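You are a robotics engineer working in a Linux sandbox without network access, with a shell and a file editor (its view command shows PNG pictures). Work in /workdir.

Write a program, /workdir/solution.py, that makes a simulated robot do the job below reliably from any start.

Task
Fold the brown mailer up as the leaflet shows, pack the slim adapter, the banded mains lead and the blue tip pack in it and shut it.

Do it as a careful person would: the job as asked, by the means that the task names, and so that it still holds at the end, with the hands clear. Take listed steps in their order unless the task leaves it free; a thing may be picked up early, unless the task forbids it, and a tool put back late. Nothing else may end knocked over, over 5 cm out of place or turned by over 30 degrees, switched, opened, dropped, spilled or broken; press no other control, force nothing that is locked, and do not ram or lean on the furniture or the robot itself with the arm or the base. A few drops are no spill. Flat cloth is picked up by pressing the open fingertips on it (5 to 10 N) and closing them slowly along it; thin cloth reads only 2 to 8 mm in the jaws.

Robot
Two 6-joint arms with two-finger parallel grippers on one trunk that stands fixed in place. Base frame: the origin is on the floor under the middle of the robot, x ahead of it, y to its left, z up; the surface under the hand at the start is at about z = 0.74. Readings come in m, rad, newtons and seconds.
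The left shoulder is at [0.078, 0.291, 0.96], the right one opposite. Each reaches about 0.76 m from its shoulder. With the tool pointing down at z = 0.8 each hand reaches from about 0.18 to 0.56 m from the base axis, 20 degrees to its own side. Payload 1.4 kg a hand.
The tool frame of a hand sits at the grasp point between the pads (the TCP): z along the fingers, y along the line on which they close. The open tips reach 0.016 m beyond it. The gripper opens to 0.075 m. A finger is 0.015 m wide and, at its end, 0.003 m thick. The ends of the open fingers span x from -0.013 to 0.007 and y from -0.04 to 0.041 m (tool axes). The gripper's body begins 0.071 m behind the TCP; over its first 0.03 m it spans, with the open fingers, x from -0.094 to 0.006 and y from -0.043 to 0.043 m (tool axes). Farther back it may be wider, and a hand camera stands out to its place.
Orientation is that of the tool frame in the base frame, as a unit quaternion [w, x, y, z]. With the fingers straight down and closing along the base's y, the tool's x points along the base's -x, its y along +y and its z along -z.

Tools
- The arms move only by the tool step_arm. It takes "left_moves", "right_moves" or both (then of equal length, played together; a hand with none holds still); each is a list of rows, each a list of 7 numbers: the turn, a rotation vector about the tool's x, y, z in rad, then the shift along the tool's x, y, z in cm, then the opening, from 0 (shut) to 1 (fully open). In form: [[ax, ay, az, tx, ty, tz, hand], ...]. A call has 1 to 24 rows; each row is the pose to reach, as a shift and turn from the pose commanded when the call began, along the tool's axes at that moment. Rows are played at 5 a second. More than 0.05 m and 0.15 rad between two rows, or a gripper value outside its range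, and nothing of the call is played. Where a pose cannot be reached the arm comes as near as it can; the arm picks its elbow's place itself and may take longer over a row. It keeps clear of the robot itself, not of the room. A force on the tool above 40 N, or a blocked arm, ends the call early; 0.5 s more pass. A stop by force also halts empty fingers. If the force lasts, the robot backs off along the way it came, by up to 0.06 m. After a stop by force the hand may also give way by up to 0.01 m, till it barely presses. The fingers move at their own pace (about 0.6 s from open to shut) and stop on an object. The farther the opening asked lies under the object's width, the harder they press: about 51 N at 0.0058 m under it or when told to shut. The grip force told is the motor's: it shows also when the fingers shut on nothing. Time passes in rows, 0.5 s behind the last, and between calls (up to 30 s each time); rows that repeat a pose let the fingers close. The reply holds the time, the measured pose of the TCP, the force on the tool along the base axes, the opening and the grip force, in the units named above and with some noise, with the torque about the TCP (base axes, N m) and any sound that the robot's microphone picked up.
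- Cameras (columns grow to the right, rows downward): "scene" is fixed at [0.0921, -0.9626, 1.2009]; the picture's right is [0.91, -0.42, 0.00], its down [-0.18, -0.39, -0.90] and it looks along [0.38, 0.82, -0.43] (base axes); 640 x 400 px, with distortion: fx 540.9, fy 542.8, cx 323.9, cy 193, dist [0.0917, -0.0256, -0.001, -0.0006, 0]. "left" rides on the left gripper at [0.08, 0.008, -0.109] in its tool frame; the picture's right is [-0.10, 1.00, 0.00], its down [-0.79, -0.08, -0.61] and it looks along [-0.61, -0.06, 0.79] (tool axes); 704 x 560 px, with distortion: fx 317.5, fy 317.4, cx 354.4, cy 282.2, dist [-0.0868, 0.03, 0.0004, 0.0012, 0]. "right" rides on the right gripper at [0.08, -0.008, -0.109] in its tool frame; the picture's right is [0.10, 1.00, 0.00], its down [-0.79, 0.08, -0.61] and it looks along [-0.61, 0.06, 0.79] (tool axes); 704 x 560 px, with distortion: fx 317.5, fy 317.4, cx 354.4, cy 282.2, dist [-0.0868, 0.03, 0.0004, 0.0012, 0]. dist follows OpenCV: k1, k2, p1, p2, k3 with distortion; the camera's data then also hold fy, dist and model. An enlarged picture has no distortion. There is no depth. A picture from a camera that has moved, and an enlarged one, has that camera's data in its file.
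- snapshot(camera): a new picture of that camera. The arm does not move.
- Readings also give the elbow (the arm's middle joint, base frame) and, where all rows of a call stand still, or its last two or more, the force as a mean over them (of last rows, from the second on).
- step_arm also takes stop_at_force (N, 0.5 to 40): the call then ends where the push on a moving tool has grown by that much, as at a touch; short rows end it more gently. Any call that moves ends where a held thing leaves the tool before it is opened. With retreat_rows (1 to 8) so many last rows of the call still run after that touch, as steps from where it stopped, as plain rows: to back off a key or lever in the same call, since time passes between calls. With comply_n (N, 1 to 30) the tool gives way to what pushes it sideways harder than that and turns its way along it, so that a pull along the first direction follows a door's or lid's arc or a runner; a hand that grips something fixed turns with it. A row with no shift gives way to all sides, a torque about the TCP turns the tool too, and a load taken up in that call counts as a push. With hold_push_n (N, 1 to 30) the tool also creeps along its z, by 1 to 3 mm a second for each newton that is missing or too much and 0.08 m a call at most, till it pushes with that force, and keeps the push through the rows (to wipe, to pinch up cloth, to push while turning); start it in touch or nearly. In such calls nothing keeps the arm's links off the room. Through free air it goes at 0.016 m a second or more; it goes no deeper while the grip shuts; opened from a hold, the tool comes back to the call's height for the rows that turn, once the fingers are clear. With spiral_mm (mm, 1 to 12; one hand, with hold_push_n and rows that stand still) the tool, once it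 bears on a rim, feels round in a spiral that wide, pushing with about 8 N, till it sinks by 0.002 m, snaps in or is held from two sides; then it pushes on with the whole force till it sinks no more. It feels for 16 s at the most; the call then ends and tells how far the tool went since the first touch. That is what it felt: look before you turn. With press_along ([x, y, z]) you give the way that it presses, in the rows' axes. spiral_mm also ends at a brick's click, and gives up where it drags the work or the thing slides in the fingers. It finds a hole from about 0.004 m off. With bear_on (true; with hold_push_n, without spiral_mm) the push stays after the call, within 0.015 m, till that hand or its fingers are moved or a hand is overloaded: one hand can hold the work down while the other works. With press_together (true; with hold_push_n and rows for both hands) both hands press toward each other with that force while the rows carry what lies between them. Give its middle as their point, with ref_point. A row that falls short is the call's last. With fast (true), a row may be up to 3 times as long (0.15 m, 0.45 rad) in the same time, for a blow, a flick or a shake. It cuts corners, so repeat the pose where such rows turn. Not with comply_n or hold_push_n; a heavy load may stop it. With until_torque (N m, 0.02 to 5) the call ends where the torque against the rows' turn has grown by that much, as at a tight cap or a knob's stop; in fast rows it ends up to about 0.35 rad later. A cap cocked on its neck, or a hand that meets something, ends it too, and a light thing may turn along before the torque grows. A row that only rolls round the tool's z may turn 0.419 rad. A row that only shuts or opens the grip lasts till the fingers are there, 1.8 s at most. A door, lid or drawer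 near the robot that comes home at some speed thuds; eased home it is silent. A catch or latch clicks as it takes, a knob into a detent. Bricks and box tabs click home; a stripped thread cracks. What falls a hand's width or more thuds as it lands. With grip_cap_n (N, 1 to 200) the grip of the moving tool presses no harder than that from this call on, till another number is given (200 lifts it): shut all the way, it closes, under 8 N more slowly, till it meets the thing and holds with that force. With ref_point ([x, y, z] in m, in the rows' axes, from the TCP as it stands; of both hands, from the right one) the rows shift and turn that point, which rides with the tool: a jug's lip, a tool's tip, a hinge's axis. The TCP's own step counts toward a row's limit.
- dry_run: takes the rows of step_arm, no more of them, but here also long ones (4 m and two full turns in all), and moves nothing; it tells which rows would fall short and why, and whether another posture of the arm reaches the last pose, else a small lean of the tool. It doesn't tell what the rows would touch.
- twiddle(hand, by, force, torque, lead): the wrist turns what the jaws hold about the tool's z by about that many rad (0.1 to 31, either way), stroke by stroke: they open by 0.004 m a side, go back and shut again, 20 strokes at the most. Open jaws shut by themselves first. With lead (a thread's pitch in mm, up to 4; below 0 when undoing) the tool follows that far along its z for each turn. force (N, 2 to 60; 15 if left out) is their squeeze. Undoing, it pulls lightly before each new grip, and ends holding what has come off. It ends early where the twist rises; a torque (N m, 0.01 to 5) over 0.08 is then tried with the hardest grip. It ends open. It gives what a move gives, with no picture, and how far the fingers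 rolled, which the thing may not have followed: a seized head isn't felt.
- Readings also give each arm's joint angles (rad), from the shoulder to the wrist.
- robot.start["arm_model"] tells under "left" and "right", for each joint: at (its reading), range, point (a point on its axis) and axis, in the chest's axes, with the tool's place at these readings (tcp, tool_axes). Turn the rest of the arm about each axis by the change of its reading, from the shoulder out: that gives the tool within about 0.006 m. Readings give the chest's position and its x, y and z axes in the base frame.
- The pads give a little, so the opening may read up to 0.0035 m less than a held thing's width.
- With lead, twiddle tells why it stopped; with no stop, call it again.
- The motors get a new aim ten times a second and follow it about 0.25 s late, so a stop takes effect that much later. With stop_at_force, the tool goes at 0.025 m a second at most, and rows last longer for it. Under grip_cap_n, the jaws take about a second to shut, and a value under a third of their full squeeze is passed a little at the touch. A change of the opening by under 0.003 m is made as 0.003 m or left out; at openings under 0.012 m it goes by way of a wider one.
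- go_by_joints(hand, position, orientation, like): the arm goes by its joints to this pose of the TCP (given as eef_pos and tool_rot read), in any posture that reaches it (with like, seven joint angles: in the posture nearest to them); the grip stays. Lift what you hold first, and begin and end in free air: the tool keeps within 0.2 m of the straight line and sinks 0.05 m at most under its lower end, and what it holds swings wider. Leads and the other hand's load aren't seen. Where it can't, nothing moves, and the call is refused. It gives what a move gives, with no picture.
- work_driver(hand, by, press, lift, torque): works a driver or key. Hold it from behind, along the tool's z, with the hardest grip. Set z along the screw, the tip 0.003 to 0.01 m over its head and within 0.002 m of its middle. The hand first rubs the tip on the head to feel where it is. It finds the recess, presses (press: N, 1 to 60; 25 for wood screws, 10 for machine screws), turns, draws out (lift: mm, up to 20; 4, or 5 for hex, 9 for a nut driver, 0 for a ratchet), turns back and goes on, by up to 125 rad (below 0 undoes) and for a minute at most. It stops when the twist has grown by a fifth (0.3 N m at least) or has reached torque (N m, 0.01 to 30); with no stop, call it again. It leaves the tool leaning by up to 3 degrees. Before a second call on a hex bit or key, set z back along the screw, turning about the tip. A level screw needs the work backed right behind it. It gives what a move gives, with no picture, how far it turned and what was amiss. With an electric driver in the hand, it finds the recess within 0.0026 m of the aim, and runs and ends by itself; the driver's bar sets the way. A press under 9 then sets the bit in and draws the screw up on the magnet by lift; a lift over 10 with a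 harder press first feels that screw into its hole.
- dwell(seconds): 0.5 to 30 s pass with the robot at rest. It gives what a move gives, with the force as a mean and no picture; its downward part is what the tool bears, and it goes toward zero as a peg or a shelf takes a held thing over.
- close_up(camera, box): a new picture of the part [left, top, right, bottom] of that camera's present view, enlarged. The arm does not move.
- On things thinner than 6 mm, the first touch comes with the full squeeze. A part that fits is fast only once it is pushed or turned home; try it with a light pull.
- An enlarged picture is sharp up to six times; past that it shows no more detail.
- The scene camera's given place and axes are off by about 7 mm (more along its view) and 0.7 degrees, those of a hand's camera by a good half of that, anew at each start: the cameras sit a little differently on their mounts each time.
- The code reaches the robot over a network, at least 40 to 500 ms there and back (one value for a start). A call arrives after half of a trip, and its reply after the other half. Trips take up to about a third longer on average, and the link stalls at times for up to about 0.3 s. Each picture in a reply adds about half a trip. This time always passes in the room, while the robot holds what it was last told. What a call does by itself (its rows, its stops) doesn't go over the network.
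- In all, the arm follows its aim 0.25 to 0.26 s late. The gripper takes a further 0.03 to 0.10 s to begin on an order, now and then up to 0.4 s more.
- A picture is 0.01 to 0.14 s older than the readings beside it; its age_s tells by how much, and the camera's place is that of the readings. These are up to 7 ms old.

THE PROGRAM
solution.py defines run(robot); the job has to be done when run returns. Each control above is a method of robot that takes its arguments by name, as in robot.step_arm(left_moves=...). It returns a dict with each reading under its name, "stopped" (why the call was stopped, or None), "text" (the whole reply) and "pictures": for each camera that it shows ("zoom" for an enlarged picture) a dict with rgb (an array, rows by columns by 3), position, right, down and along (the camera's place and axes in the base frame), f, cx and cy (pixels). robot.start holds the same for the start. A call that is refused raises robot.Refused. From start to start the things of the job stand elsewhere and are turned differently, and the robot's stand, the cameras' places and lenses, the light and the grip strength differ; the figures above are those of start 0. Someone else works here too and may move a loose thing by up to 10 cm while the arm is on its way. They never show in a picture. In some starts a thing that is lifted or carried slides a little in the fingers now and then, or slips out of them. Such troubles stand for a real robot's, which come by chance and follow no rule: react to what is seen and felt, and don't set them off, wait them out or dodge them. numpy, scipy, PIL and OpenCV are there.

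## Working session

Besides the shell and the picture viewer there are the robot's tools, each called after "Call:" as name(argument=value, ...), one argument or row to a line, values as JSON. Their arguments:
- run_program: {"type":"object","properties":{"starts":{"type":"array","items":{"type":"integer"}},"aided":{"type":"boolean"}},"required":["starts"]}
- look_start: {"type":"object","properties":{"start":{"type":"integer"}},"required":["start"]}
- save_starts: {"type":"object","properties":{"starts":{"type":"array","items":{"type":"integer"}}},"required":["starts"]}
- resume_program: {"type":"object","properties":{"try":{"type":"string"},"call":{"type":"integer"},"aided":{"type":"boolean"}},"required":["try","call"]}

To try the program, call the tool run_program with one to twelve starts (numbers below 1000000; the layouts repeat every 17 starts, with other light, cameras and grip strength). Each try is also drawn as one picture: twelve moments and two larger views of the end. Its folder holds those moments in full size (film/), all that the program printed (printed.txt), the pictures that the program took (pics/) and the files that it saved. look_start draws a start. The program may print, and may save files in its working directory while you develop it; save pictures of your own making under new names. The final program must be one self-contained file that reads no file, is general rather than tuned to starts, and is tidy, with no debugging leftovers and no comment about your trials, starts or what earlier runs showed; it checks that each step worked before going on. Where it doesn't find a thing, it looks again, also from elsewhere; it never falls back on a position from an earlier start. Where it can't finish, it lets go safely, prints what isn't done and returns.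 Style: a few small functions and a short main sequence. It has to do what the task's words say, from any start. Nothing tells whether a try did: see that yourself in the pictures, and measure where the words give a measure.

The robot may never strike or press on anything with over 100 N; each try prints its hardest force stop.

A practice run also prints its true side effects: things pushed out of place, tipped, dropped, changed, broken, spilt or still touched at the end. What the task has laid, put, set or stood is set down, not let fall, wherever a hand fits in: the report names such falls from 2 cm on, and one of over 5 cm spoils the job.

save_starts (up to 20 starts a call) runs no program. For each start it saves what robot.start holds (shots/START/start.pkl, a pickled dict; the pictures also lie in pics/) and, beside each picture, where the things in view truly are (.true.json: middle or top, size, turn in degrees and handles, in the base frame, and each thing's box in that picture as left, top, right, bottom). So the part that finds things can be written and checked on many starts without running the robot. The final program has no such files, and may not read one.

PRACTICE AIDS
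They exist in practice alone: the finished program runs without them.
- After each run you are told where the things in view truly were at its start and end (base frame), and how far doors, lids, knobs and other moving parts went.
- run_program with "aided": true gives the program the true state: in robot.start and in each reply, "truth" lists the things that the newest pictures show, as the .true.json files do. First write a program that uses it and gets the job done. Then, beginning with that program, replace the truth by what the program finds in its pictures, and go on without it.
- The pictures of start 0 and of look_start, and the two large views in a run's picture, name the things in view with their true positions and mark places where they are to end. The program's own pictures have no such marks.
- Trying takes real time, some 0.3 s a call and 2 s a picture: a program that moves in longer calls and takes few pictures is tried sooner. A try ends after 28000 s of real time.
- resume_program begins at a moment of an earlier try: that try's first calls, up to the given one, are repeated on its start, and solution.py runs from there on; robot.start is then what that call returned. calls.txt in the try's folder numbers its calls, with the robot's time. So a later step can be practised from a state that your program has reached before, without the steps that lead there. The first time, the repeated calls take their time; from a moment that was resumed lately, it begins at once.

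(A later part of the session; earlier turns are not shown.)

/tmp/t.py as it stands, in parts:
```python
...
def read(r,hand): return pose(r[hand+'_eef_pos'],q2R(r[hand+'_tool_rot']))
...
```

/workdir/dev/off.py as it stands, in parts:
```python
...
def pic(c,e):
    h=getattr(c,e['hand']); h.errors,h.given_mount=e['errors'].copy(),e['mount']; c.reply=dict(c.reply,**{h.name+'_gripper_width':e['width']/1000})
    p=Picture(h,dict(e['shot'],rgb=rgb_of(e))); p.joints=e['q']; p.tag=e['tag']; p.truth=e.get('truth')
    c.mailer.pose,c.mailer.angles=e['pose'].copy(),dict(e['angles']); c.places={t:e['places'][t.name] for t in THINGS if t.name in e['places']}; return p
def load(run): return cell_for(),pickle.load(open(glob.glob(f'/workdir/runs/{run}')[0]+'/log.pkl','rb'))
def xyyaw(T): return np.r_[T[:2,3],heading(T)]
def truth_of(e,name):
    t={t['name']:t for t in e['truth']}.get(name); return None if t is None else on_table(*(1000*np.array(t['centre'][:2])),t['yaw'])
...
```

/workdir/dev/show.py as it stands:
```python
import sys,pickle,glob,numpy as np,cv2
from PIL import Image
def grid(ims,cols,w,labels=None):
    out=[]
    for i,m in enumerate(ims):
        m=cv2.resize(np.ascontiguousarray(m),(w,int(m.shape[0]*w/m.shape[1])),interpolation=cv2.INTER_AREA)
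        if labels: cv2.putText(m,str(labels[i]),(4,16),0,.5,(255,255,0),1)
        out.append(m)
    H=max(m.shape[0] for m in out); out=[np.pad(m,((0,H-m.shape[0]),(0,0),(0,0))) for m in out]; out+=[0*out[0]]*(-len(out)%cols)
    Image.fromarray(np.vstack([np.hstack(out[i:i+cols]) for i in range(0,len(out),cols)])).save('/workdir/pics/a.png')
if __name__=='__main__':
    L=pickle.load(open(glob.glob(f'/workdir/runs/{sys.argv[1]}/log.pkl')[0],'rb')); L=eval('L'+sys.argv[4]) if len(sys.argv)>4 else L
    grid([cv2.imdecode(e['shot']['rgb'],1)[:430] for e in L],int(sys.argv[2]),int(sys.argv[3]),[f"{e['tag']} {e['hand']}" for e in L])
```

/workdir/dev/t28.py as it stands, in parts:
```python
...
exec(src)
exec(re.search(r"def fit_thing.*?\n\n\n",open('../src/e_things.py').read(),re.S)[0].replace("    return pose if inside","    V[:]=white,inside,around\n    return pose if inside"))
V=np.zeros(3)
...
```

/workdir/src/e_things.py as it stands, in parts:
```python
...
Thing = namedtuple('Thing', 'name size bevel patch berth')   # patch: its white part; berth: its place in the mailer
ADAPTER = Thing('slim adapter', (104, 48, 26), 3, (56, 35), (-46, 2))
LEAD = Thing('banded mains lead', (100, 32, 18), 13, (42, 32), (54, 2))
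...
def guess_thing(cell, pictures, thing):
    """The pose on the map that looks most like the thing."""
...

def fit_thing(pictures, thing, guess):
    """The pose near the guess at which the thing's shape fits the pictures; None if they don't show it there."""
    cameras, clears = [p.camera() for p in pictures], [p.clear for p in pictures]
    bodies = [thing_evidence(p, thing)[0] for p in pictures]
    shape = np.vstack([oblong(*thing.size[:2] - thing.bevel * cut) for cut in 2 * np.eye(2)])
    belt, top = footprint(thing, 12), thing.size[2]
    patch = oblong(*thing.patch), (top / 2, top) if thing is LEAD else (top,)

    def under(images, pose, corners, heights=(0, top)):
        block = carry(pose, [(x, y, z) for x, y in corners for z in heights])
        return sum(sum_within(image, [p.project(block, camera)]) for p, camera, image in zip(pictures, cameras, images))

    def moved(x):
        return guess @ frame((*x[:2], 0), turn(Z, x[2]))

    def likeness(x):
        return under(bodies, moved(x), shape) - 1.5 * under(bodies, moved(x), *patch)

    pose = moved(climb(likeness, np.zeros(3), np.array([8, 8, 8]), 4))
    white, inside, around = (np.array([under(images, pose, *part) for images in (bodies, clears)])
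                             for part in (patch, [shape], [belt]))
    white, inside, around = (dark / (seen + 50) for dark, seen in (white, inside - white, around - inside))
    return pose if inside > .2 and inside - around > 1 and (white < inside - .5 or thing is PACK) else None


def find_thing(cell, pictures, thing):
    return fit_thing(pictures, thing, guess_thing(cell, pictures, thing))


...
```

View /workdir/pics/a.png

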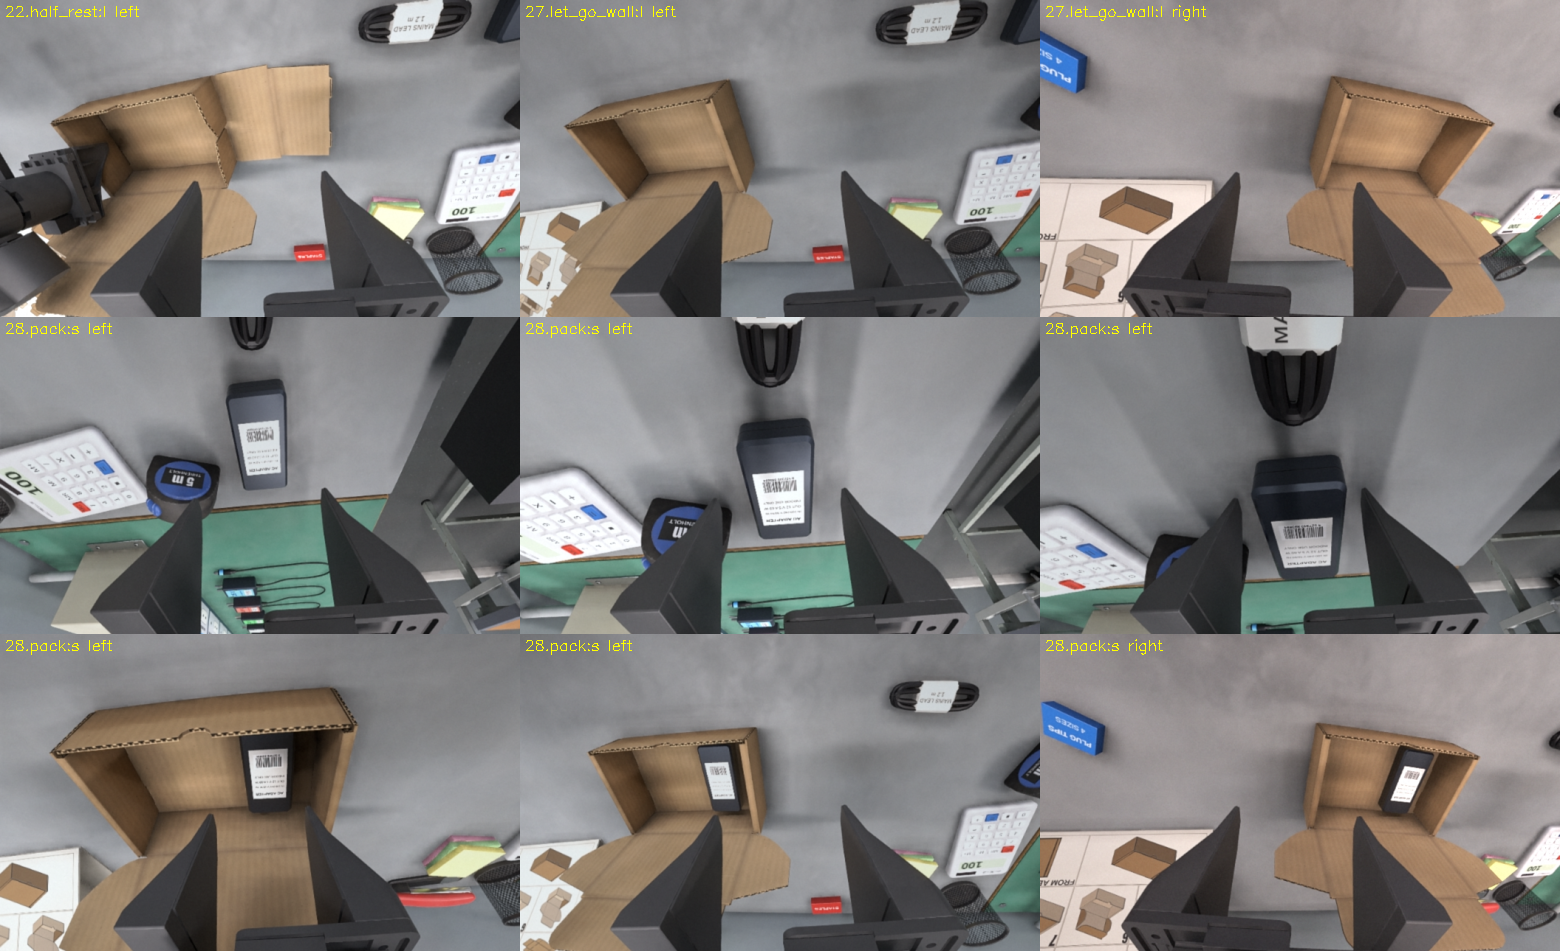

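```bash
cd /workdir/dev; cat > t30.py <<'E'
exec(open('off.py').read())
src=open('../src/e_things.py').read()
exec(src[src.index('def fit_thing'):src.index('def find_thing')].replace("    return pose if","    print('   ',xyyaw(pose),np.round([white,inside,around],2))\n    return pose if"))
c,L=load('091_start7')
P=[pic(c,e) for e in L[6:11]]
tr=L[7]['G']@truth_of(L[7],'slim adapter'); print('true',xyyaw(tr))
for ps in P[:1],P[1:2],P[2:3],P[1:3],P[1:5]:
    print(len(ps),xyyaw(guess_thing(c,ps,ADAPTER))); fit_thing(ps,ADAPTER,tr)
c,L=load('086_start13'); ims=[]
for e in L:
    if e['tag'].startswith('28') and e['call']<450:
        p=pic(c,e)
        if LEAD in c.places:
            t=truth_of(e,LEAD.name); print(e['call'],e['hand'],xyyaw(c.places[LEAD]),t is not None and xyyaw(e['G']@t)); fit_thing([p],LEAD,c.places[LEAD]); ims.append(p.shot['rgb'][:430])
grid(ims[:6],3,500)
E
python3 t30.py; grep -n "^355\|^ *355" ../runs/086_start7/calls.txt | cut -c1-400
```

```text
true [385.99  38.18 177.33]
1 [400.  36.   0.]
    [390.99  37.94 177.83] [-0.97 -0.01 -0.99]
1 [388.  36.   0.]
    [387.9   36.08 177.83] [-0.97  0.18 -0.99]
1 [388.  44.   0.]
    [386.06  39.67 176.33] [-0.96  0.12 -0.98]
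2 [388.  40.   0.]
    [386.99  38.13 178.33] [-0.96  0.13 -0.99]
4 [388.  36.   0.]
    [386.51  38.65 177.33] [-0.98 -0.17 -1.  ]
407 left [540.  312.   87.5] [540.05 295.21 -87.86]
    [544.34 296.8   90.  ] [-0.84  0.72 -0.74]
409 left [544.34 296.8   90.  ] [540.05 295.21 -87.86]
    [544.34 299.8   92.  ] [-0.6  -0.13 -0.8 ]
411 left [544.34 296.8   90.  ] [540.05 295.21 -87.86]
    [546.34 297.3   86.5 ] [-0.79  0.85 -0.71]
414 left [546. 297.  85.] [540.05 295.21 -87.86]
    [545.41 296.05  91.  ] [-0.8   0.6  -0.76]
416 left [545.41 296.05  91.  ] [540.05 295.21 -87.86]
    [545.88 298.06  88.5 ] [-0.57  0.45 -0.62]
418 left [545.88 298.06  88.5 ] [540.05 295.21 -87.86]
    [549.3  275.96  92.5 ] [-0.55  0.41 -0.26]
420 left [545.88 298.06  88.5 ] [540.05 295.21 -87.86]
    [553.98 301.85  94.5 ] [-0.81 -0.01 -0.78]
436 left [541.  294.   93.5] [540.05 295.21 -87.86]
    [539.76 297.93  87.5 ] [-0.76  0.8  -0.79]
438 left [539.76 297.93  87.5 ] [540.05 295.21 -87.86]
    [543.58 293.76  91.5 ] [-0.64  0.91 -0.55]
440 left [543.58 293.76  91.5 ] [540.05 295.21 -87.86]
    [539.13 291.64  99.5 ] [-0.58  0.92 -0.32]
442 left [543.58 293.76  91.5 ] [540.05 295.21 -87.86]
    [543.53 295.76  91.5 ] [-0.71  0.84 -0.79]
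445 left [542.  296.   89.5] [540.05 295.21 -87.86]
    [556.03 299.88  91.5 ] [-0.8   0.01 -0.75]
447 left [542.  296.   89.5] [540.05 295.21 -87.86]
    [557.53 299.86  87.5 ] [-0.8   0.03 -0.73]
355:355 528.3 s step_arm
```

```bash
cd /workdir; wc -l src/*.py dev/harness.py dev/h_truth.py; cat src/a_base.py src/b_arm.py
```

```text
   81 src/a_base.py
  258 src/b_arm.py
   53 src/c_card.py
  244 src/d_vision.py
  118 src/e_things.py
  118 src/f_setup.py
  163 src/g_pack.py
  269 src/h_fold.py
   92 src/i_lid.py
   25 src/z_cell.py
   48 dev/harness.py
   49 dev/h_truth.py
 1518 total
"""Fold a roll-end mailer from its flat blank, pack three things in it and shut it.

Lengths are in mm and forces in N; angles are in degrees, but joint angles in rad.
The mailer's frame lies on the table under the middle of its floor: x to the right, y toward
the lid, z up. Every step is written for the right hand; the left one plays its mirror image.
"""
from collections import namedtuple
from itertools import product

import cv2
import numpy as np
from numpy.linalg import inv, norm
from scipy import ndimage
from scipy.optimize import least_squares
from scipy.spatial.transform import Rotation

TABLE = 740.
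X, Y, Z = np.eye(3)


class Trouble(Exception):
    """A step did not work out."""


# ---------------------------------------------------------------- frames

def spin(vector):
    """The rotation matrix of a rotation vector in rad."""
    return cv2.Rodrigues(np.asarray(vector, float))[0]


def turn(axis, degrees):
    return spin(np.radians(degrees) * np.asarray(axis, float))


def unspin(rotation):
    return Rotation.from_matrix(rotation).as_rotvec()


def frame(place=(0, 0, 0), rotation=np.eye(3)):
    pose = np.eye(4)
    pose[:3, :3], pose[:3, 3] = rotation, place
    return pose


def nudge(six):
    """The frame of a shift and a rotation vector."""
    return frame(six[:3], spin(six[3:6]))


def on_table(x, y, yaw):
    return frame((x, y, TABLE), turn(Z, yaw))


def heading(pose):
    return np.degrees(np.arctan2(pose[1, 0], pose[0, 0]))


def carry(pose, points):
    return np.asarray(points, float) @ pose[:3, :3].T + pose[:3, 3]


def between(a, b, share):
    rotation = a[:3, :3] @ spin(share * unspin(a[:3, :3].T @ b[:3, :3]))
    return frame(a[:3, 3] + share * (b[:3, 3] - a[:3, 3]), rotation)


def strides(a, b, shift, degrees):
    """How many steps of at most this size lead from one pose to the other."""
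    step = inv(a) @ b
    return int(np.ceil(max(norm(step[:3, 3]) / shift, np.degrees(norm(unspin(step[:3, :3]))) / degrees)))


def polar(degrees, radius=1.):
    return radius * np.array([np.cos(np.radians(degrees)), np.sin(np.radians(degrees))])


def aim(camera, inward=0, back=0):
    """A tool that points down with its camera at this azimuth, then leans in and away from the robot."""
    return spin(np.radians([back, inward, 0])) @ turn(Z, camera) @ np.diag([1., -1, -1])


# ---------------------------------------------------------------- arms

LOW = np.array([-2.58, -1.535, .035, -1.535, .035, -2.059])
HIGH = np.array([3.01, 2.059, 3.054, 1.535, 3.106, 2.059])
STIFFNESS = np.array([80, 80, 80, 10, 10, 10]) * 1000.       # N mm per rad
FRICTION = np.array([.0073, .0078, .008, .02, .02, .015])    # rad by which an unloaded joint trails
LOAD_FRICTION = np.array([0, 2.3, 2.3, 6, 0, 0]) * 1e-6      # rad more per N mm
SAG = np.array([0, -.0025, -.0045, 0, 0, 0])
BACKLASH = np.array([.0022, 0, 0, 0, .0023, 0])              # rad by which a link trails its motor
FLEX = .11 / STIFFNESS                                       # rad per N mm that the readings don't show
MASSES = ((1, (0, 0, 132), 1.2), (2, (130, 0, 60), 1.), (3, (40, 0, -50), .4), (6, (-30, 0, -124), .9))
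TIP = frame((0, 0, 14))      # the fingertips, from the TCP; all poses below are theirs
WRIST = np.array([-44, 0, -180.3])
BULK = [(x, y * sign, z) for sign in (1, -1) for x, y, z in      # corners of the open fingers and of the camera
        ((7, 62, -70), (7, 62, -100), (-94, 62, -70), (-94, 62, -100), (104, 14, -120), (104, 14, -148))]
PEDESTAL = np.array([166, 425, 862])     # its upper front corner
DOWN = np.diag([-1., 1, -1])
OPEN = 75.
FINGER = OPEN / 2
BRISK, STEADY = (35, 8), (20, 5.7)   # mm and degrees a row


def links(side, q):
    """The frames of the six joints and of the fingertips."""
    square = np.pi / 2
    steps = [((60, 300 * side, 960), -side * q[0] * Z), ((20, 0, 0), q[1] * Y), ((0, 0, 264), (q[2] - square) * Y),
             ((245, 0, 60), (q[3] - square) * Y), ((0, 0, -74), side * (q[4] - square) * X),
             ((0, 0, 0), side * q[5] * Z), (WRIST, np.pi * Y)]
    chain = [np.eye(4)]
    for place, vector in steps:
        chain.append(chain[-1] @ frame(place, spin(vector)))
    return chain[1:]


def joints_for(side, pose):
    """The joint angles of a fingertip pose, or None if it is too far away."""
    wrist = carry(pose, WRIST) - (60, 300 * side, 960)
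    swing = np.arctan2(wrist[1], wrist[0])
    wrist, tool = spin(-swing * Z) @ wrist, spin(-swing * Z) @ pose[:3, :3]
    roll, pitch = np.arcsin(np.clip(tool[1, 2], -1, 1)), np.arctan2(-tool[0, 2], -tool[2, 2])
    out, up = wrist[0] - 20 + 74 * np.sin(pitch), wrist[2] + 74 * np.cos(pitch)
    upper, fore = 264, np.hypot(245, 60)
    cosine = (out ** 2 + up ** 2 - upper ** 2 - fore ** 2) / (2 * upper * fore)
    if abs(cosine) > 1:
        return None
    bend = np.arccos(cosine)
    shoulder = np.arctan2(out, up) - np.arctan2(fore * np.sin(bend), upper + fore * cosine)
    elbow = bend + np.arctan2(60, 245)
    rest = (spin(pitch * Y) @ spin(roll * X)).T @ tool @ DOWN
    return np.array([-side * swing, shoulder, elbow, pitch + np.pi - shoulder - elbow,
                     np.pi / 2 + side * roll, side * np.arctan2(rest[1, 0], rest[0, 0])])


def jacobian(side, q):
    chain = links(side, q)
    axes = (-side * Z, Y, Y, Y, side * X, side * Z)
    axes = [link[:3, :3] @ axis for link, axis in zip(chain, axes)]
    return np.array([[*np.cross(axis, chain[6][:3, 3] - link[:3, 3]), *axis] for axis, link in zip(axes, chain)]).T


def gravity_load(side, q):
    chain, load = links(side, q), np.zeros(6)
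    for link, middle, mass in MASSES:
        for j in range(1, min(link, 3) + 1):
            load[j] += np.cross(carry(chain[link], middle) - chain[j][:3, 3], 9.81 * mass * Z) @ chain[j][:3, 1]
    return load


def pedestal_gap(pose):
    return (np.abs(carry(pose, BULK)) - PEDESTAL).max(1).min()


Leg = namedtuple('Leg', 'hand poses grip push relax')
Order = namedtuple('Order', 'told goal travel push')


class Hand:
    """One arm: where it truly is, where it is meant to be, and what it is told so that it gets there."""

    def __init__(self, cell, name):
        self.cell, self.name = cell, name
        self.side = 1 if name == 'left' else -1
        self.errors = np.zeros(18)       # of the shoulder's place, the joints' zeros and the camera's mount
        shot = cell.reply['pictures'][name]
        axes = Rotation.from_matrix(np.array([shot['right'], shot['down'], shot['along']]).T).as_matrix()
        self.given_mount = inv(self.reading()) @ frame(1000 * np.array(shot['position']), axes)
        self.opening = OPEN
        self.order, self.adrift = None, True
        self.take_stock()

    @property
    def other(self):
        return self.cell.right if self is self.cell.left else self.cell.left

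    @property
    def width(self):
        return 1000 * self.cell.reply[self.name + '_gripper_width']

    def reading(self):
        w, x, y, z = self.cell.reply[self.name + '_tool_rot']
        place = 1000 * np.array(self.cell.reply[self.name + '_eef_pos'])
        return frame(place, Rotation.from_quat([x, y, z, w]).as_matrix()) @ TIP

    def joints(self):
        """The links' angles, but for the errors of their zeros."""
        q = joints_for(self.side, self.reading())
        return q - FLEX * gravity_load(self.side, q) - BACKLASH * self.order.travel

    def take_stock(self):
        """Go on from where the arm stands; what it was last told is then known only roughly."""
        self.order, self.adrift = Order(self.reading(), None, np.zeros(6), np.zeros(6)), True
        self.order = self.order._replace(goal=self.joints())

    def anchor(self):
        """In free air: give the present order as an absolute pose, so that relative rows start from a known one."""
        if self.adrift:
            tcp = self.order.told @ inv(TIP)
            self.cell.call('go_by_joints', hand=self.name, position=(tcp[:3, 3] / 1000).tolist(),
                           orientation=np.roll(Rotation.from_matrix(tcp[:3, :3]).as_quat(), 1).tolist(),
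                           like=self.cell.reply[self.name + '_joint angles'])
            self.adrift = False

    def stand(self, errors):
        shoulder = frame((60, 300 * self.side, 960))
        return shoulder @ nudge(errors) @ inv(shoulder)

    def pose(self, q=None, errors=None):
        """The true fingertip pose at these joint angles."""
        q, errors = self.joints() if q is None else q, self.errors if errors is None else errors
        return self.stand(errors) @ links(self.side, q + errors[6:12])[6]

    def mount(self, errors=None):
        """The camera's true pose in the fingertips' frame."""
        return self.given_mount @ nudge((self.errors if errors is None else errors)[12:])

    def goal(self):
        return self.pose(self.order.goal)

    def slack(self, pose):
        """How far the joints stay from their limits at this pose, and the hand from the robot's pedestal."""
        q = joints_for(self.side, inv(self.stand(self.errors)) @ pose)
        if q is None:
            return -np.inf
        q = q - self.errors[6:12]
        return min((q - LOW).min(), (HIGH - q).min(), q[2] - .3, pedestal_gap(links(self.side, q)[6]) / 150)

    def solve(self, pose):
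        """The joint angles for a true pose; at a joint's limit the tool's lean gives way."""
        pose, zero = inv(self.stand(self.errors)) @ pose, self.errors[6:12]
        q = joints_for(self.side, pose)
        if q is None:
            raise Trouble(f'a place is out of the {self.name} hand\'s reach')
        low, high, weight = LOW + zero + .06, HIGH + zero - .06, np.array([1, 1, 1, 30, 30, 30])
        for _ in range(6 if (q < low).any() or (q > high).any() else 0):
            q = np.clip(q, low, high)
            free, now = (q > low) & (q < high), links(self.side, q)[6]
            miss = np.r_[(pose - now)[:3, 3], unspin(pose[:3, :3] @ now[:3, :3].T)]
            rates = jacobian(self.side, q)[:, free]
            q[free] += np.linalg.lstsq(rates * weight[:, None], weight * miss, rcond=None)[0]
        return q - zero

    def lead(self, q, travel, push):
        """The order that makes the soft joints come to rest at q, pushing with this force and torque.

        Where that order would lie in the pedestal, the hand pushes less and leans away from it.
        """
        flip, axes = np.array([-self.side, 1, 1]), self.cell.mailer.pose[:3, :3]
        full = jacobian(self.side, q).T @ np.r_[axes @ (flip * push[:3]), axes @ (-self.side * flip * push[3:])]
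        weight = gravity_load(self.side, q)
        for give in np.linspace(0, 1, 41):
            torque = (1 - give) * full
            trail = FRICTION + BACKLASH + LOAD_FRICTION * np.abs(weight + torque)
            told = q + SAG + FLEX * weight + trail * travel + torque / STIFFNESS
            told = links(self.side, np.clip(told, LOW, HIGH))[6]
            told[:3, :3] = turn(Y, 12 * give) @ told[:3, :3]
            if pedestal_gap(told) > 1:
                break
        return Order(told, q, travel, push)

    def at(self, x, y, z, tool, finger=0, within=None):
        """The pose that puts the point `finger` along the jaws at this place of the mailer's (mirrored) frame."""
        flip, swap = np.diag([-self.side, 1, 1]), np.diag([1, -self.side, 1])
        local = frame(flip @ (np.array([x, y, z]) - finger * tool[:, 1]), flip @ tool @ swap)
        return (self.cell.mailer.pose if within is None else within) @ local

    def where(self, finger=0):
        return carry(inv(self.cell.mailer.pose) @ self.pose(), (0, -self.side * finger, 0)) * (-self.side, 1, 1)

    def to(self, *poses, grip=None, push=None, relax=False):
        """This hand's part in a move: poses to pass, the jaws' opening, and the force (and torque) to end with."""
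        push = self.order.push if push is None else np.r_[push, np.zeros(5)][:6]
        return Leg(self, poses or (self.goal(),), self.opening if grip is None else grip, push, relax)

    def go(self, *poses, grip=None, push=None, relax=False, **how):
        move(self.to(*poses, grip=grip, push=push, relax=relax), **how)


def stations(legs, pace, least):
    """The hands' poses row by row, in step with each other."""
    rows, last = [], [leg.hand.goal() for leg in legs]
    for i in range(max(len(leg.poses) for leg in legs)):
        ahead = [leg.poses[min(i, len(leg.poses) - 1)] for leg in legs]
        count = max(least, *(strides(a, b, *pace) for a, b in zip(last, ahead)))
        rows += [[between(a, b, (k + 1) / count) for a, b in zip(last, ahead)] for k in range(count)]
        last = ahead
    return rows


def orders(legs, rows):
    """What the hands are told row by row, with more rows where an order would jump."""
    told, last = [], [leg.hand.order for leg in legs]
    for i, poses in enumerate(rows):
        share, ahead = (i + 1) / len(rows), []
        for leg, pose, before in zip(legs, poses, last):
            hand, q = leg.hand, leg.hand.solve(pose)
            travel = np.clip(before.travel + (q - before.goal) / .003, -1, 1)
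            ahead.append(hand.lead(q, hand.order.travel * (1 - share) if leg.relax else travel,
                                   hand.order.push + share * (leg.push - hand.order.push)))
        count = max(1, *(strides(a.told, b.told, 46, 8.3) for a, b in zip(last, ahead)))
        told += [[b._replace(told=between(a.told, b.told, (k + 1) / count)) for a, b in zip(last, ahead)]
                 for k in range(count)]
        last = ahead
    return told


def row_of(hand, told, opening):
    step = TIP @ inv(hand.order.told) @ told @ inv(TIP)
    return [*unspin(step[:3, :3]).tolist(), *(step[:3, 3] / 10).tolist(), float(opening / OPEN)]


def move(*legs, pace=STEADY, hold=1, least=1, ramp=False, squeeze=None):
    """Play the legs together. `hold` rows wait at the end; with `ramp` the jaws move in step with the way."""
    cell = legs[0].hand.cell
    pace = (pace, STEADY[1]) if np.isscalar(pace) else pace
    told = orders(legs, stations(legs, pace, least))
    shares = [(i + 1) / len(told) if ramp else 1 for i in range(len(told))] + [1] * hold
    openings = [[leg.hand.opening + share * (leg.grip - leg.hand.opening) for leg in legs] for share in shares]
    told += told[-1:] * hold
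    for first in range(0, len(told), 24):
        part = list(zip(told, openings))[first:first + 24]
        rows = {leg.hand.name + '_moves': [row_of(leg.hand, row[i].told, jaws[i]) for row, jaws in part]
                for i, leg in enumerate(legs)}
        reply = cell.call('step_arm', **rows, **({'grip_cap_n': squeeze} if squeeze else {}))
        for leg, order, opening in zip(legs, *part[-1]):
            leg.hand.order, leg.hand.opening = order, opening
        if reply['stopped']:
            idle = [hand.to() for hand in cell.hands if hand.order.push.any() and hand.name + '_moves' not in rows]
            for hand in cell.hands:
                hand.take_stock()
            if 'held thing' not in reply['stopped']:
                raise Trouble(reply['stopped'])
            return move(*(leg._replace(poses=leg.poses[-1:]) for leg in legs), *idle, pace=pace, hold=hold)
        short = [hand for hand in cell.hands if f'{hand.name} hand out of reach' in reply['text']]
        for hand in short:
            hand.take_stock()
        if short:
            raise Trouble(f'the {short[0].name} arm fell short')
```

```bash
cd /workdir; cat src/c_card.py src/d_vision.py
```

```text
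# ---------------------------------------------------------------- the mailer

CARD = 3.
Panel = namedtuple('Panel', 'parent hinge axis corners')
EAR = [(100, 67.5), (156, 67.5), (160, 71), (160, 114), (135, 127.5), (100, 130)]
HALF_TUCK = [(88, 256), (88, 297), (85, 309), (78, 316), (67, 318.5)]


def mirrored(corners):
    return [(-x, y) for x, y in corners[::-1]]


def blank_panels():
    """The blank's panels: each with its parent, its crease and its corners as it lies flat."""
    panels = {'floor': Panel(None, (0, 0), (1, 0), [(-103.2, -64), (103.2, -64), (103.2, 64), (-103.2, 64)]),
              'front': Panel('floor', (0, -64), (-1, 0), [(-100, -132), (100, -132), (100, -64), (-100, -64)]),
              'back': Panel('floor', (0, 64), (1, 0), [(-100, 64), (100, 64), (100, 132), (-100, 132)]),
              'lid': Panel('back', (0, 132), (1, 0), [(-92, 132), (92, 132), (92, 256), (-92, 256)]),
              'tuck': Panel('lid', (0, 256), (1, 0), HALF_TUCK + mirrored(HALF_TUCK))}
    sides = {'front ear': ('front', 100, [(x, -y) for x, y in EAR[::-1]]),
             'back ear': ('back', 100, EAR),
             'outer wall': ('floor', 103.2, [(103.2, -65.5), (171.3, -65.5), (171.3, 65.5), (103.2, 65.5)]),
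             'wall top': ('outer wall', 171.3, [(171.3, -61.5), (178.2, -61.3), (178.2, 61.3), (171.3, 61.5)]),
             'inner wall': ('wall top', 178.2, [(178.2, -61.3), (244.3, -58.5), (244.3, 58.5), (178.2, 61.3)]),
             'wing': ('lid', 92, [(92, 136), (105, 138), (117, 145), (130, 157), (142, 173), (151.5, 188),
                                  (151.5, 229), (92, 250)])}
    for side, sign in ('right', 1), ('left', -1):
        for name, (parent, x, corners) in sides.items():
            panels[f'{side} {name}'] = Panel(parent if parent in panels else f'{side} {parent}', (sign * x, 0),
                                             (0, -sign), corners if sign > 0 else mirrored(corners))
    return panels


PANELS = blank_panels()


def panel_poses(angles):
    """Each panel's pose in the mailer's frame, with the creases at these angles."""
    poses = {None: np.eye(4)}
    for name, panel in PANELS.items():
        hinge = frame((*panel.hinge, CARD / 2))
        poses[name] = poses[panel.parent] @ hinge @ frame(rotation=turn((*panel.axis, 0), angles.get(name, 0))) @ inv(hinge)
    return poses


class Mailer:
    """Where the mailer stands and how far each crease is folded."""

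    def __init__(self):
        self.pose = on_table(385, 0, -90)
        self.angles = dict.fromkeys(list(PANELS)[1:], 0.)


# ---------------------------------------------------------------- pictures

CELL = 4.                                   # mm a cell of the table's map
MAP_X, MAP_Y = np.arange(100, 780, CELL), np.arange(-660, 680, CELL)
FINGER_HULL = [(x, y, z) for z, back, wedge in ((17, 4, -7), (-37, 15, -50), (-60, 24, -97))
               for x in (7, wedge) for y in (0, back)]


class Picture:
    """A hand camera's picture, with the joint readings at which it was taken."""

    def __init__(self, hand, shot):
        self.hand, self.joints, self.width, self.shot = hand, hand.joints(), hand.width, shot
        colour = cv2.GaussianBlur(shot['rgb'].astype(np.float32), (0, 0), .8) + 1
        self.grey = colour.mean(2)
        self.warm = (colour[..., 0] - colour[..., 2]) / (colour[..., 0] + colour[..., 2])
        self.green = colour[..., 1] / self.grey - 1
        self.clear = self.unhidden()

    def camera(self, errors=None):
        return self.hand.pose(self.joints, errors) @ self.hand.mount(errors)

    def project(self, points, camera):
        x, y, depth = np.moveaxis(carry(inv(camera), points), -1, 0)
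        x, y = (np.clip(a / np.maximum(depth, 1), -3, 3) for a in (x, y))
        (k1, k2, p1, p2, k3), r2, shot = self.shot['dist'], x * x + y * y, self.shot
        stretch = 1 + r2 * (k1 + r2 * (k2 + r2 * k3))
        return np.stack([shot['f'] * (x * stretch + 2 * p1 * x * y + p2 * (r2 + 2 * x * x)) + shot['cx'],
                         shot['fy'] * (y * stretch + 2 * p2 * x * y + p1 * (r2 + 2 * y * y)) + shot['cy']], -1)

    def unhidden(self):
        """1 where the hand's own fingers and body are not in the way."""
        clear = np.ones(self.grey.shape, np.uint8)
        for sign in 1, -1:
            hull = self.project((np.array(FINGER_HULL) + self.width / 2 * Y) * (1, sign, 1) - TIP[:3, 3], self.hand.mount())
            cv2.fillConvexPoly(clear, cv2.convexHull(hull.astype(np.int32)), 0)
        clear[int(.7 * len(clear)):] = 0
        return cv2.erode(clear, np.ones((13, 13), np.uint8), borderValue=0).astype(np.float32)

    def from_above(self, image, height, xs=MAP_X, ys=MAP_Y):
        """An image of this camera, laid on a level plane at this height over the table."""
        grid = np.stack(np.broadcast_arrays(xs[:, None], ys, TABLE + height), -1)
        return sample(image, self.project(grid, self.camera()))

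    def brownness(self):
        """1 on card and 0 on the grey table, whatever the light."""
        return np.clip((self.warm - .04) / .16, 0, 1) * (np.abs(self.green) < .09)


def sample(image, pixels):
    return cv2.remap(image, pixels.astype(np.float32), None, cv2.INTER_LINEAR)


def snapshot(hand):
    return Picture(hand, hand.cell.call('snapshot', camera=hand.name)['pictures'][hand.name])


def best_match(evidence, stencil, yaws):
    """Where on the map a stencil fits best, and turned how: its score and its pose."""
    found, half = [], len(stencil) // 2
    for yaw in yaws:
        rotation = turn(Z, yaw)[:2, :2]
        turned = cv2.warpAffine(stencil, np.c_[rotation, half - rotation @ (half, half)], stencil.shape[:2],
                                flags=cv2.WARP_INVERSE_MAP + cv2.INTER_LINEAR)
        score = np.atleast_3d(cv2.filter2D(evidence, -1, turned, borderType=cv2.BORDER_CONSTANT)).sum(2)
        i, j = np.unravel_index(score.argmax(), score.shape)
        found.append((score[i, j], MAP_X[i], MAP_Y[j], yaw))
    score, *place = max(found)
    return score, on_table(*place)


def sum_within(image, shapes):
    """The sum of an image within the convex hulls of these sets of pixels."""
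    mask = np.zeros(image.shape, np.uint8)
    for pixels in shapes:
        cv2.fillConvexPoly(mask, cv2.convexHull(np.round(8 * pixels).astype(np.int32)), 1, shift=3)
    return cv2.mean(image, mask)[0] * cv2.countNonZero(mask)


def climb(score, x, steps, halvings):
    """Go uphill from x, one coordinate at a time, with ever smaller steps."""
    best = score(x)
    for _ in range(halvings + 1):
        before = -np.inf
        while best > before:
            before = best
            for step in np.r_[np.diag(steps), -np.diag(steps)]:
                if (found := score(x + step)) > best:
                    x, best = x + step, found
        steps = steps / 2
    return x


# ---------------------------------------------------------------- finding the mailer

Sighting = namedtuple('Sighting', 'picture camera weight')   # a camera's pose in the flat blank's frame
TIP_CORNERS = (6.5, -39, 2), (6.5, 39, 2)
ERROR_SIZES = np.repeat([10, .012, .05, .05, 4, .006], 3)


def rim(panel, spacing=5):
    """Points round a panel, and the directions that lead out of it there."""
    points, outward = [], []
    for a, b in zip(panel.corners, np.roll(panel.corners, -1, 0)):
        count = int(norm(b - a) / spacing) + 1
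        points += [(*(a + (b - a) * (k + .5) / count), CARD / 2) for k in range(count)]
        outward += [np.cross((*(b - a) / norm(b - a), 0), Z)] * count
    return np.array(points), np.array(outward)


RIMS = {name: rim(panel) for name, panel in PANELS.items()}
RIM_POINTS, RIM_OUTWARD = (np.vstack(part) for part in zip(*RIMS.values()))
RIM_PANEL = np.repeat(np.arange(len(RIMS)), [len(points) for points, _ in RIMS.values()])


def blank_stencil():
    """The flat blank on the map's grid: 1 inside it and -1 in a belt round it."""
    half = int(360 / CELL)
    inside = np.zeros((2 * half + 1,) * 2, np.float32)
    for panel in PANELS.values():
        cv2.fillPoly(inside, [np.round(np.array(panel.corners)[:, ::-1] / CELL + half).astype(np.int32)], 1)
    return 2 * inside - cv2.dilate(inside, np.ones((17, 17), np.uint8))


def find_blank(pictures):
    """The flat blank's rough pose."""
    evidence = sum(p.from_above((2 * p.brownness() - 1) * p.clear, CARD) for p in pictures)
    return best_match(np.clip(evidence, -2, 2), blank_stencil(), range(0, 360, 4))[1]


def folded(points, panels, angles):
    """Where points of the flat blank, on the panels with these numbers, lie in the mailer's frame."""
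    poses = panel_poses(angles)
    poses = np.array([poses[name] for name in PANELS])[panels]
    return np.einsum('nij,nj->ni', poses[:, :3, :3], points) + poses[:, :3, 3]


def outline(picture, camera, angles):
    """The rim points that lie on the mailer's outline in a picture: points, panels, pixels and outward directions."""
    def pixels(offset):
        return picture.project(folded(RIM_POINTS + offset, RIM_PANEL, angles), camera)

    middle, faces = pixels(0), (pixels(-CARD / 2 * Z), pixels(CARD / 2 * Z))
    along = pixels(np.cross(Z, RIM_OUTWARD)) - middle
    normal = along[:, ::-1] * (1, -1) / (norm(along, axis=1)[:, None] + 1e-9)
    normal *= np.sign(np.sum(normal * (pixels(RIM_OUTWARD) - middle), 1))[:, None]
    upper = np.sum(normal * (faces[1] - middle), 1)[:, None] > 0
    covered = np.zeros_like(picture.grey)
    for number in range(len(PANELS)):
        hull = cv2.convexHull(np.vstack([face[RIM_PANEL == number] for face in faces]).astype(np.float32))
        cv2.fillConvexPoly(covered, np.round(hull).astype(np.int32), 1)
    edge = np.where(upper, faces[1], faces[0])
    beyond = edge[:, None] + normal[:, None] * np.array([[2.5], [4]])
    keep = (sample(covered, beyond).max(1) < .3) & (sample(picture.clear, beyond).min(1) > .9)
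    points = RIM_POINTS + np.where(upper, 1, -1) * CARD / 2 * Z
    return points[keep], RIM_PANEL[keep], edge[keep], normal[keep]


def edges_seen(picture, camera, angles, reach):
    """The outline's points for which an end of the card is seen within `reach` pixels, with the pixels where it is."""
    points, panels, edge, normal = outline(picture, camera, angles)
    if not len(points):
        return points, panels, edge, normal
    steps = np.arange(-reach - 1.5, reach + 2, .5)
    lines = edge[:, None] + normal[:, None] * steps[:, None]
    brown, clear = sample(picture.brownness(), lines), sample(picture.clear, lines)
    fall = (brown[:, :-6] - brown[:, 6:]) * (clear[:, 3:-3] > .9)
    near = np.abs(np.arange(fall.shape[1]) - fall.argmax(1)[:, None]) <= 4
    weight = np.clip(fall, 1e-6, 1) ** 2 * near
    seen = edge + normal * (weight @ steps[3:-3] / weight.sum(1))[:, None]
    keep = fall.max(1) > .4
    return points[keep], panels[keep], seen[keep], normal[keep]


def sight_blank(picture, blank, reaches):
    """Fit the camera to the flat blank's outline; None if too little of it is found."""
    camera = inv(blank) @ picture.camera()
    for reach in reaches:
        points, _, seen, normal = edges_seen(picture, camera, {}, reach)

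        def misses(x):
            return np.r_[np.sum((picture.project(points, camera @ nudge(x)) - seen) * normal, 1), x[:3] / 50, 5 * x[3:]]

        fit = least_squares(misses, np.zeros(6), loss='cauchy', f_scale=max(.5, reach / 6), x_scale=[10] * 3 + [.03] * 3)
        camera = camera @ nudge(fit.x)
    if np.sum(np.abs(fit.fun) < 1.2) < max(80, .7 * len(outline(picture, camera, {})[0])):
        return None
    scatter = 4 * inv(fit.jac.T @ fit.jac) + np.diag([.4] * 3 + [.0015] * 3) ** 2
    return Sighting(picture, camera, np.linalg.cholesky(inv(scatter)).T)


def fingertips(pictures):
    """The pixels of the two open fingertips, which are dark in all of a hand's pictures."""
    grey, first, tips = np.max([p.grey for p in pictures], 0), pictures[0], []
    for u, v in first.project(TIP_CORNERS, first.hand.mount()):
        us, vs = np.arange(u - 40, u + 40, .25), np.arange(v - 30, v + 40, .25)
        patch = sample(grey, np.stack(np.meshgrid(us, vs), -1))
        parts, _ = ndimage.label(patch < (np.percentile(patch, 4) + np.percentile(patch, 60)) / 2)
        rows, columns = np.nonzero(parts == np.bincount(parts[-1])[1:].argmax() + 1)
        tips.append((us[columns[rows < rows.min() + 10]].mean(), vs[rows.min()]))
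    return np.array(tips)


def calibrate(cell, rounds):
    """Fit the arms' and cameras' errors to rounds of sightings, in each of which the blank lay still.

    Sets the mailer's pose to that of the last round and returns that round's typical misfit, 1 being normal.
    """
    pictures = {hand: [s.picture for sightings in rounds for s in sightings if s.picture.hand is hand]
                for hand in cell.hands}
    if not all(pictures.values()):
        raise Trouble('a hand did not see the blank')
    tips = {hand: fingertips(pictures[hand]) for hand in cell.hands}
    guesses = [sightings[0].picture.camera() @ inv(sightings[0].camera) for sightings in rounds]

    def unpack(x):
        blanks = [on_table(*(guess[:2, 3] + 10 * shift[:2]), heading(guess) + shift[2])
                  for guess, shift in zip(guesses, x[36:].reshape(-1, 3))]
        return dict(zip(cell.hands, x[:36].reshape(2, 18) * ERROR_SIZES)), blanks

    def misses(x):
        errors, blanks = unpack(x)
        parts = [x[:36]]
        parts += [(pictures[h][0].project(TIP_CORNERS, h.mount(errors[h])) - tips[h]).ravel() / .4 for h in cell.hands]
        for blank, sightings in zip(blanks, rounds):
            for picture, camera, weight in sightings:
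                miss = inv(blank @ camera) @ picture.camera(errors[picture.hand])
                parts.append(weight @ np.r_[miss[:3, 3], unspin(miss[:3, :3])])
        return np.concatenate(parts)

    start = np.r_[cell.left.errors / ERROR_SIZES, cell.right.errors / ERROR_SIZES, np.zeros(3 * len(rounds))]
    fit = least_squares(misses, start, loss='soft_l1', f_scale=3, max_nfev=12)
    errors, blanks = unpack(fit.x)
    for hand in cell.hands:
        hand.errors = errors[hand]
        for picture in pictures[hand]:
            picture.clear = picture.unhidden()
    cell.mailer.pose = blanks[-1]
    return np.sqrt(np.mean(fit.fun[-6 * len(rounds[-1]):] ** 2))


def sight_all(pictures, blank, reaches=(40, 25, 15, 8, 4, 3)):
    return list(filter(None, (sight_blank(picture, blank, reaches) for picture in pictures)))
```

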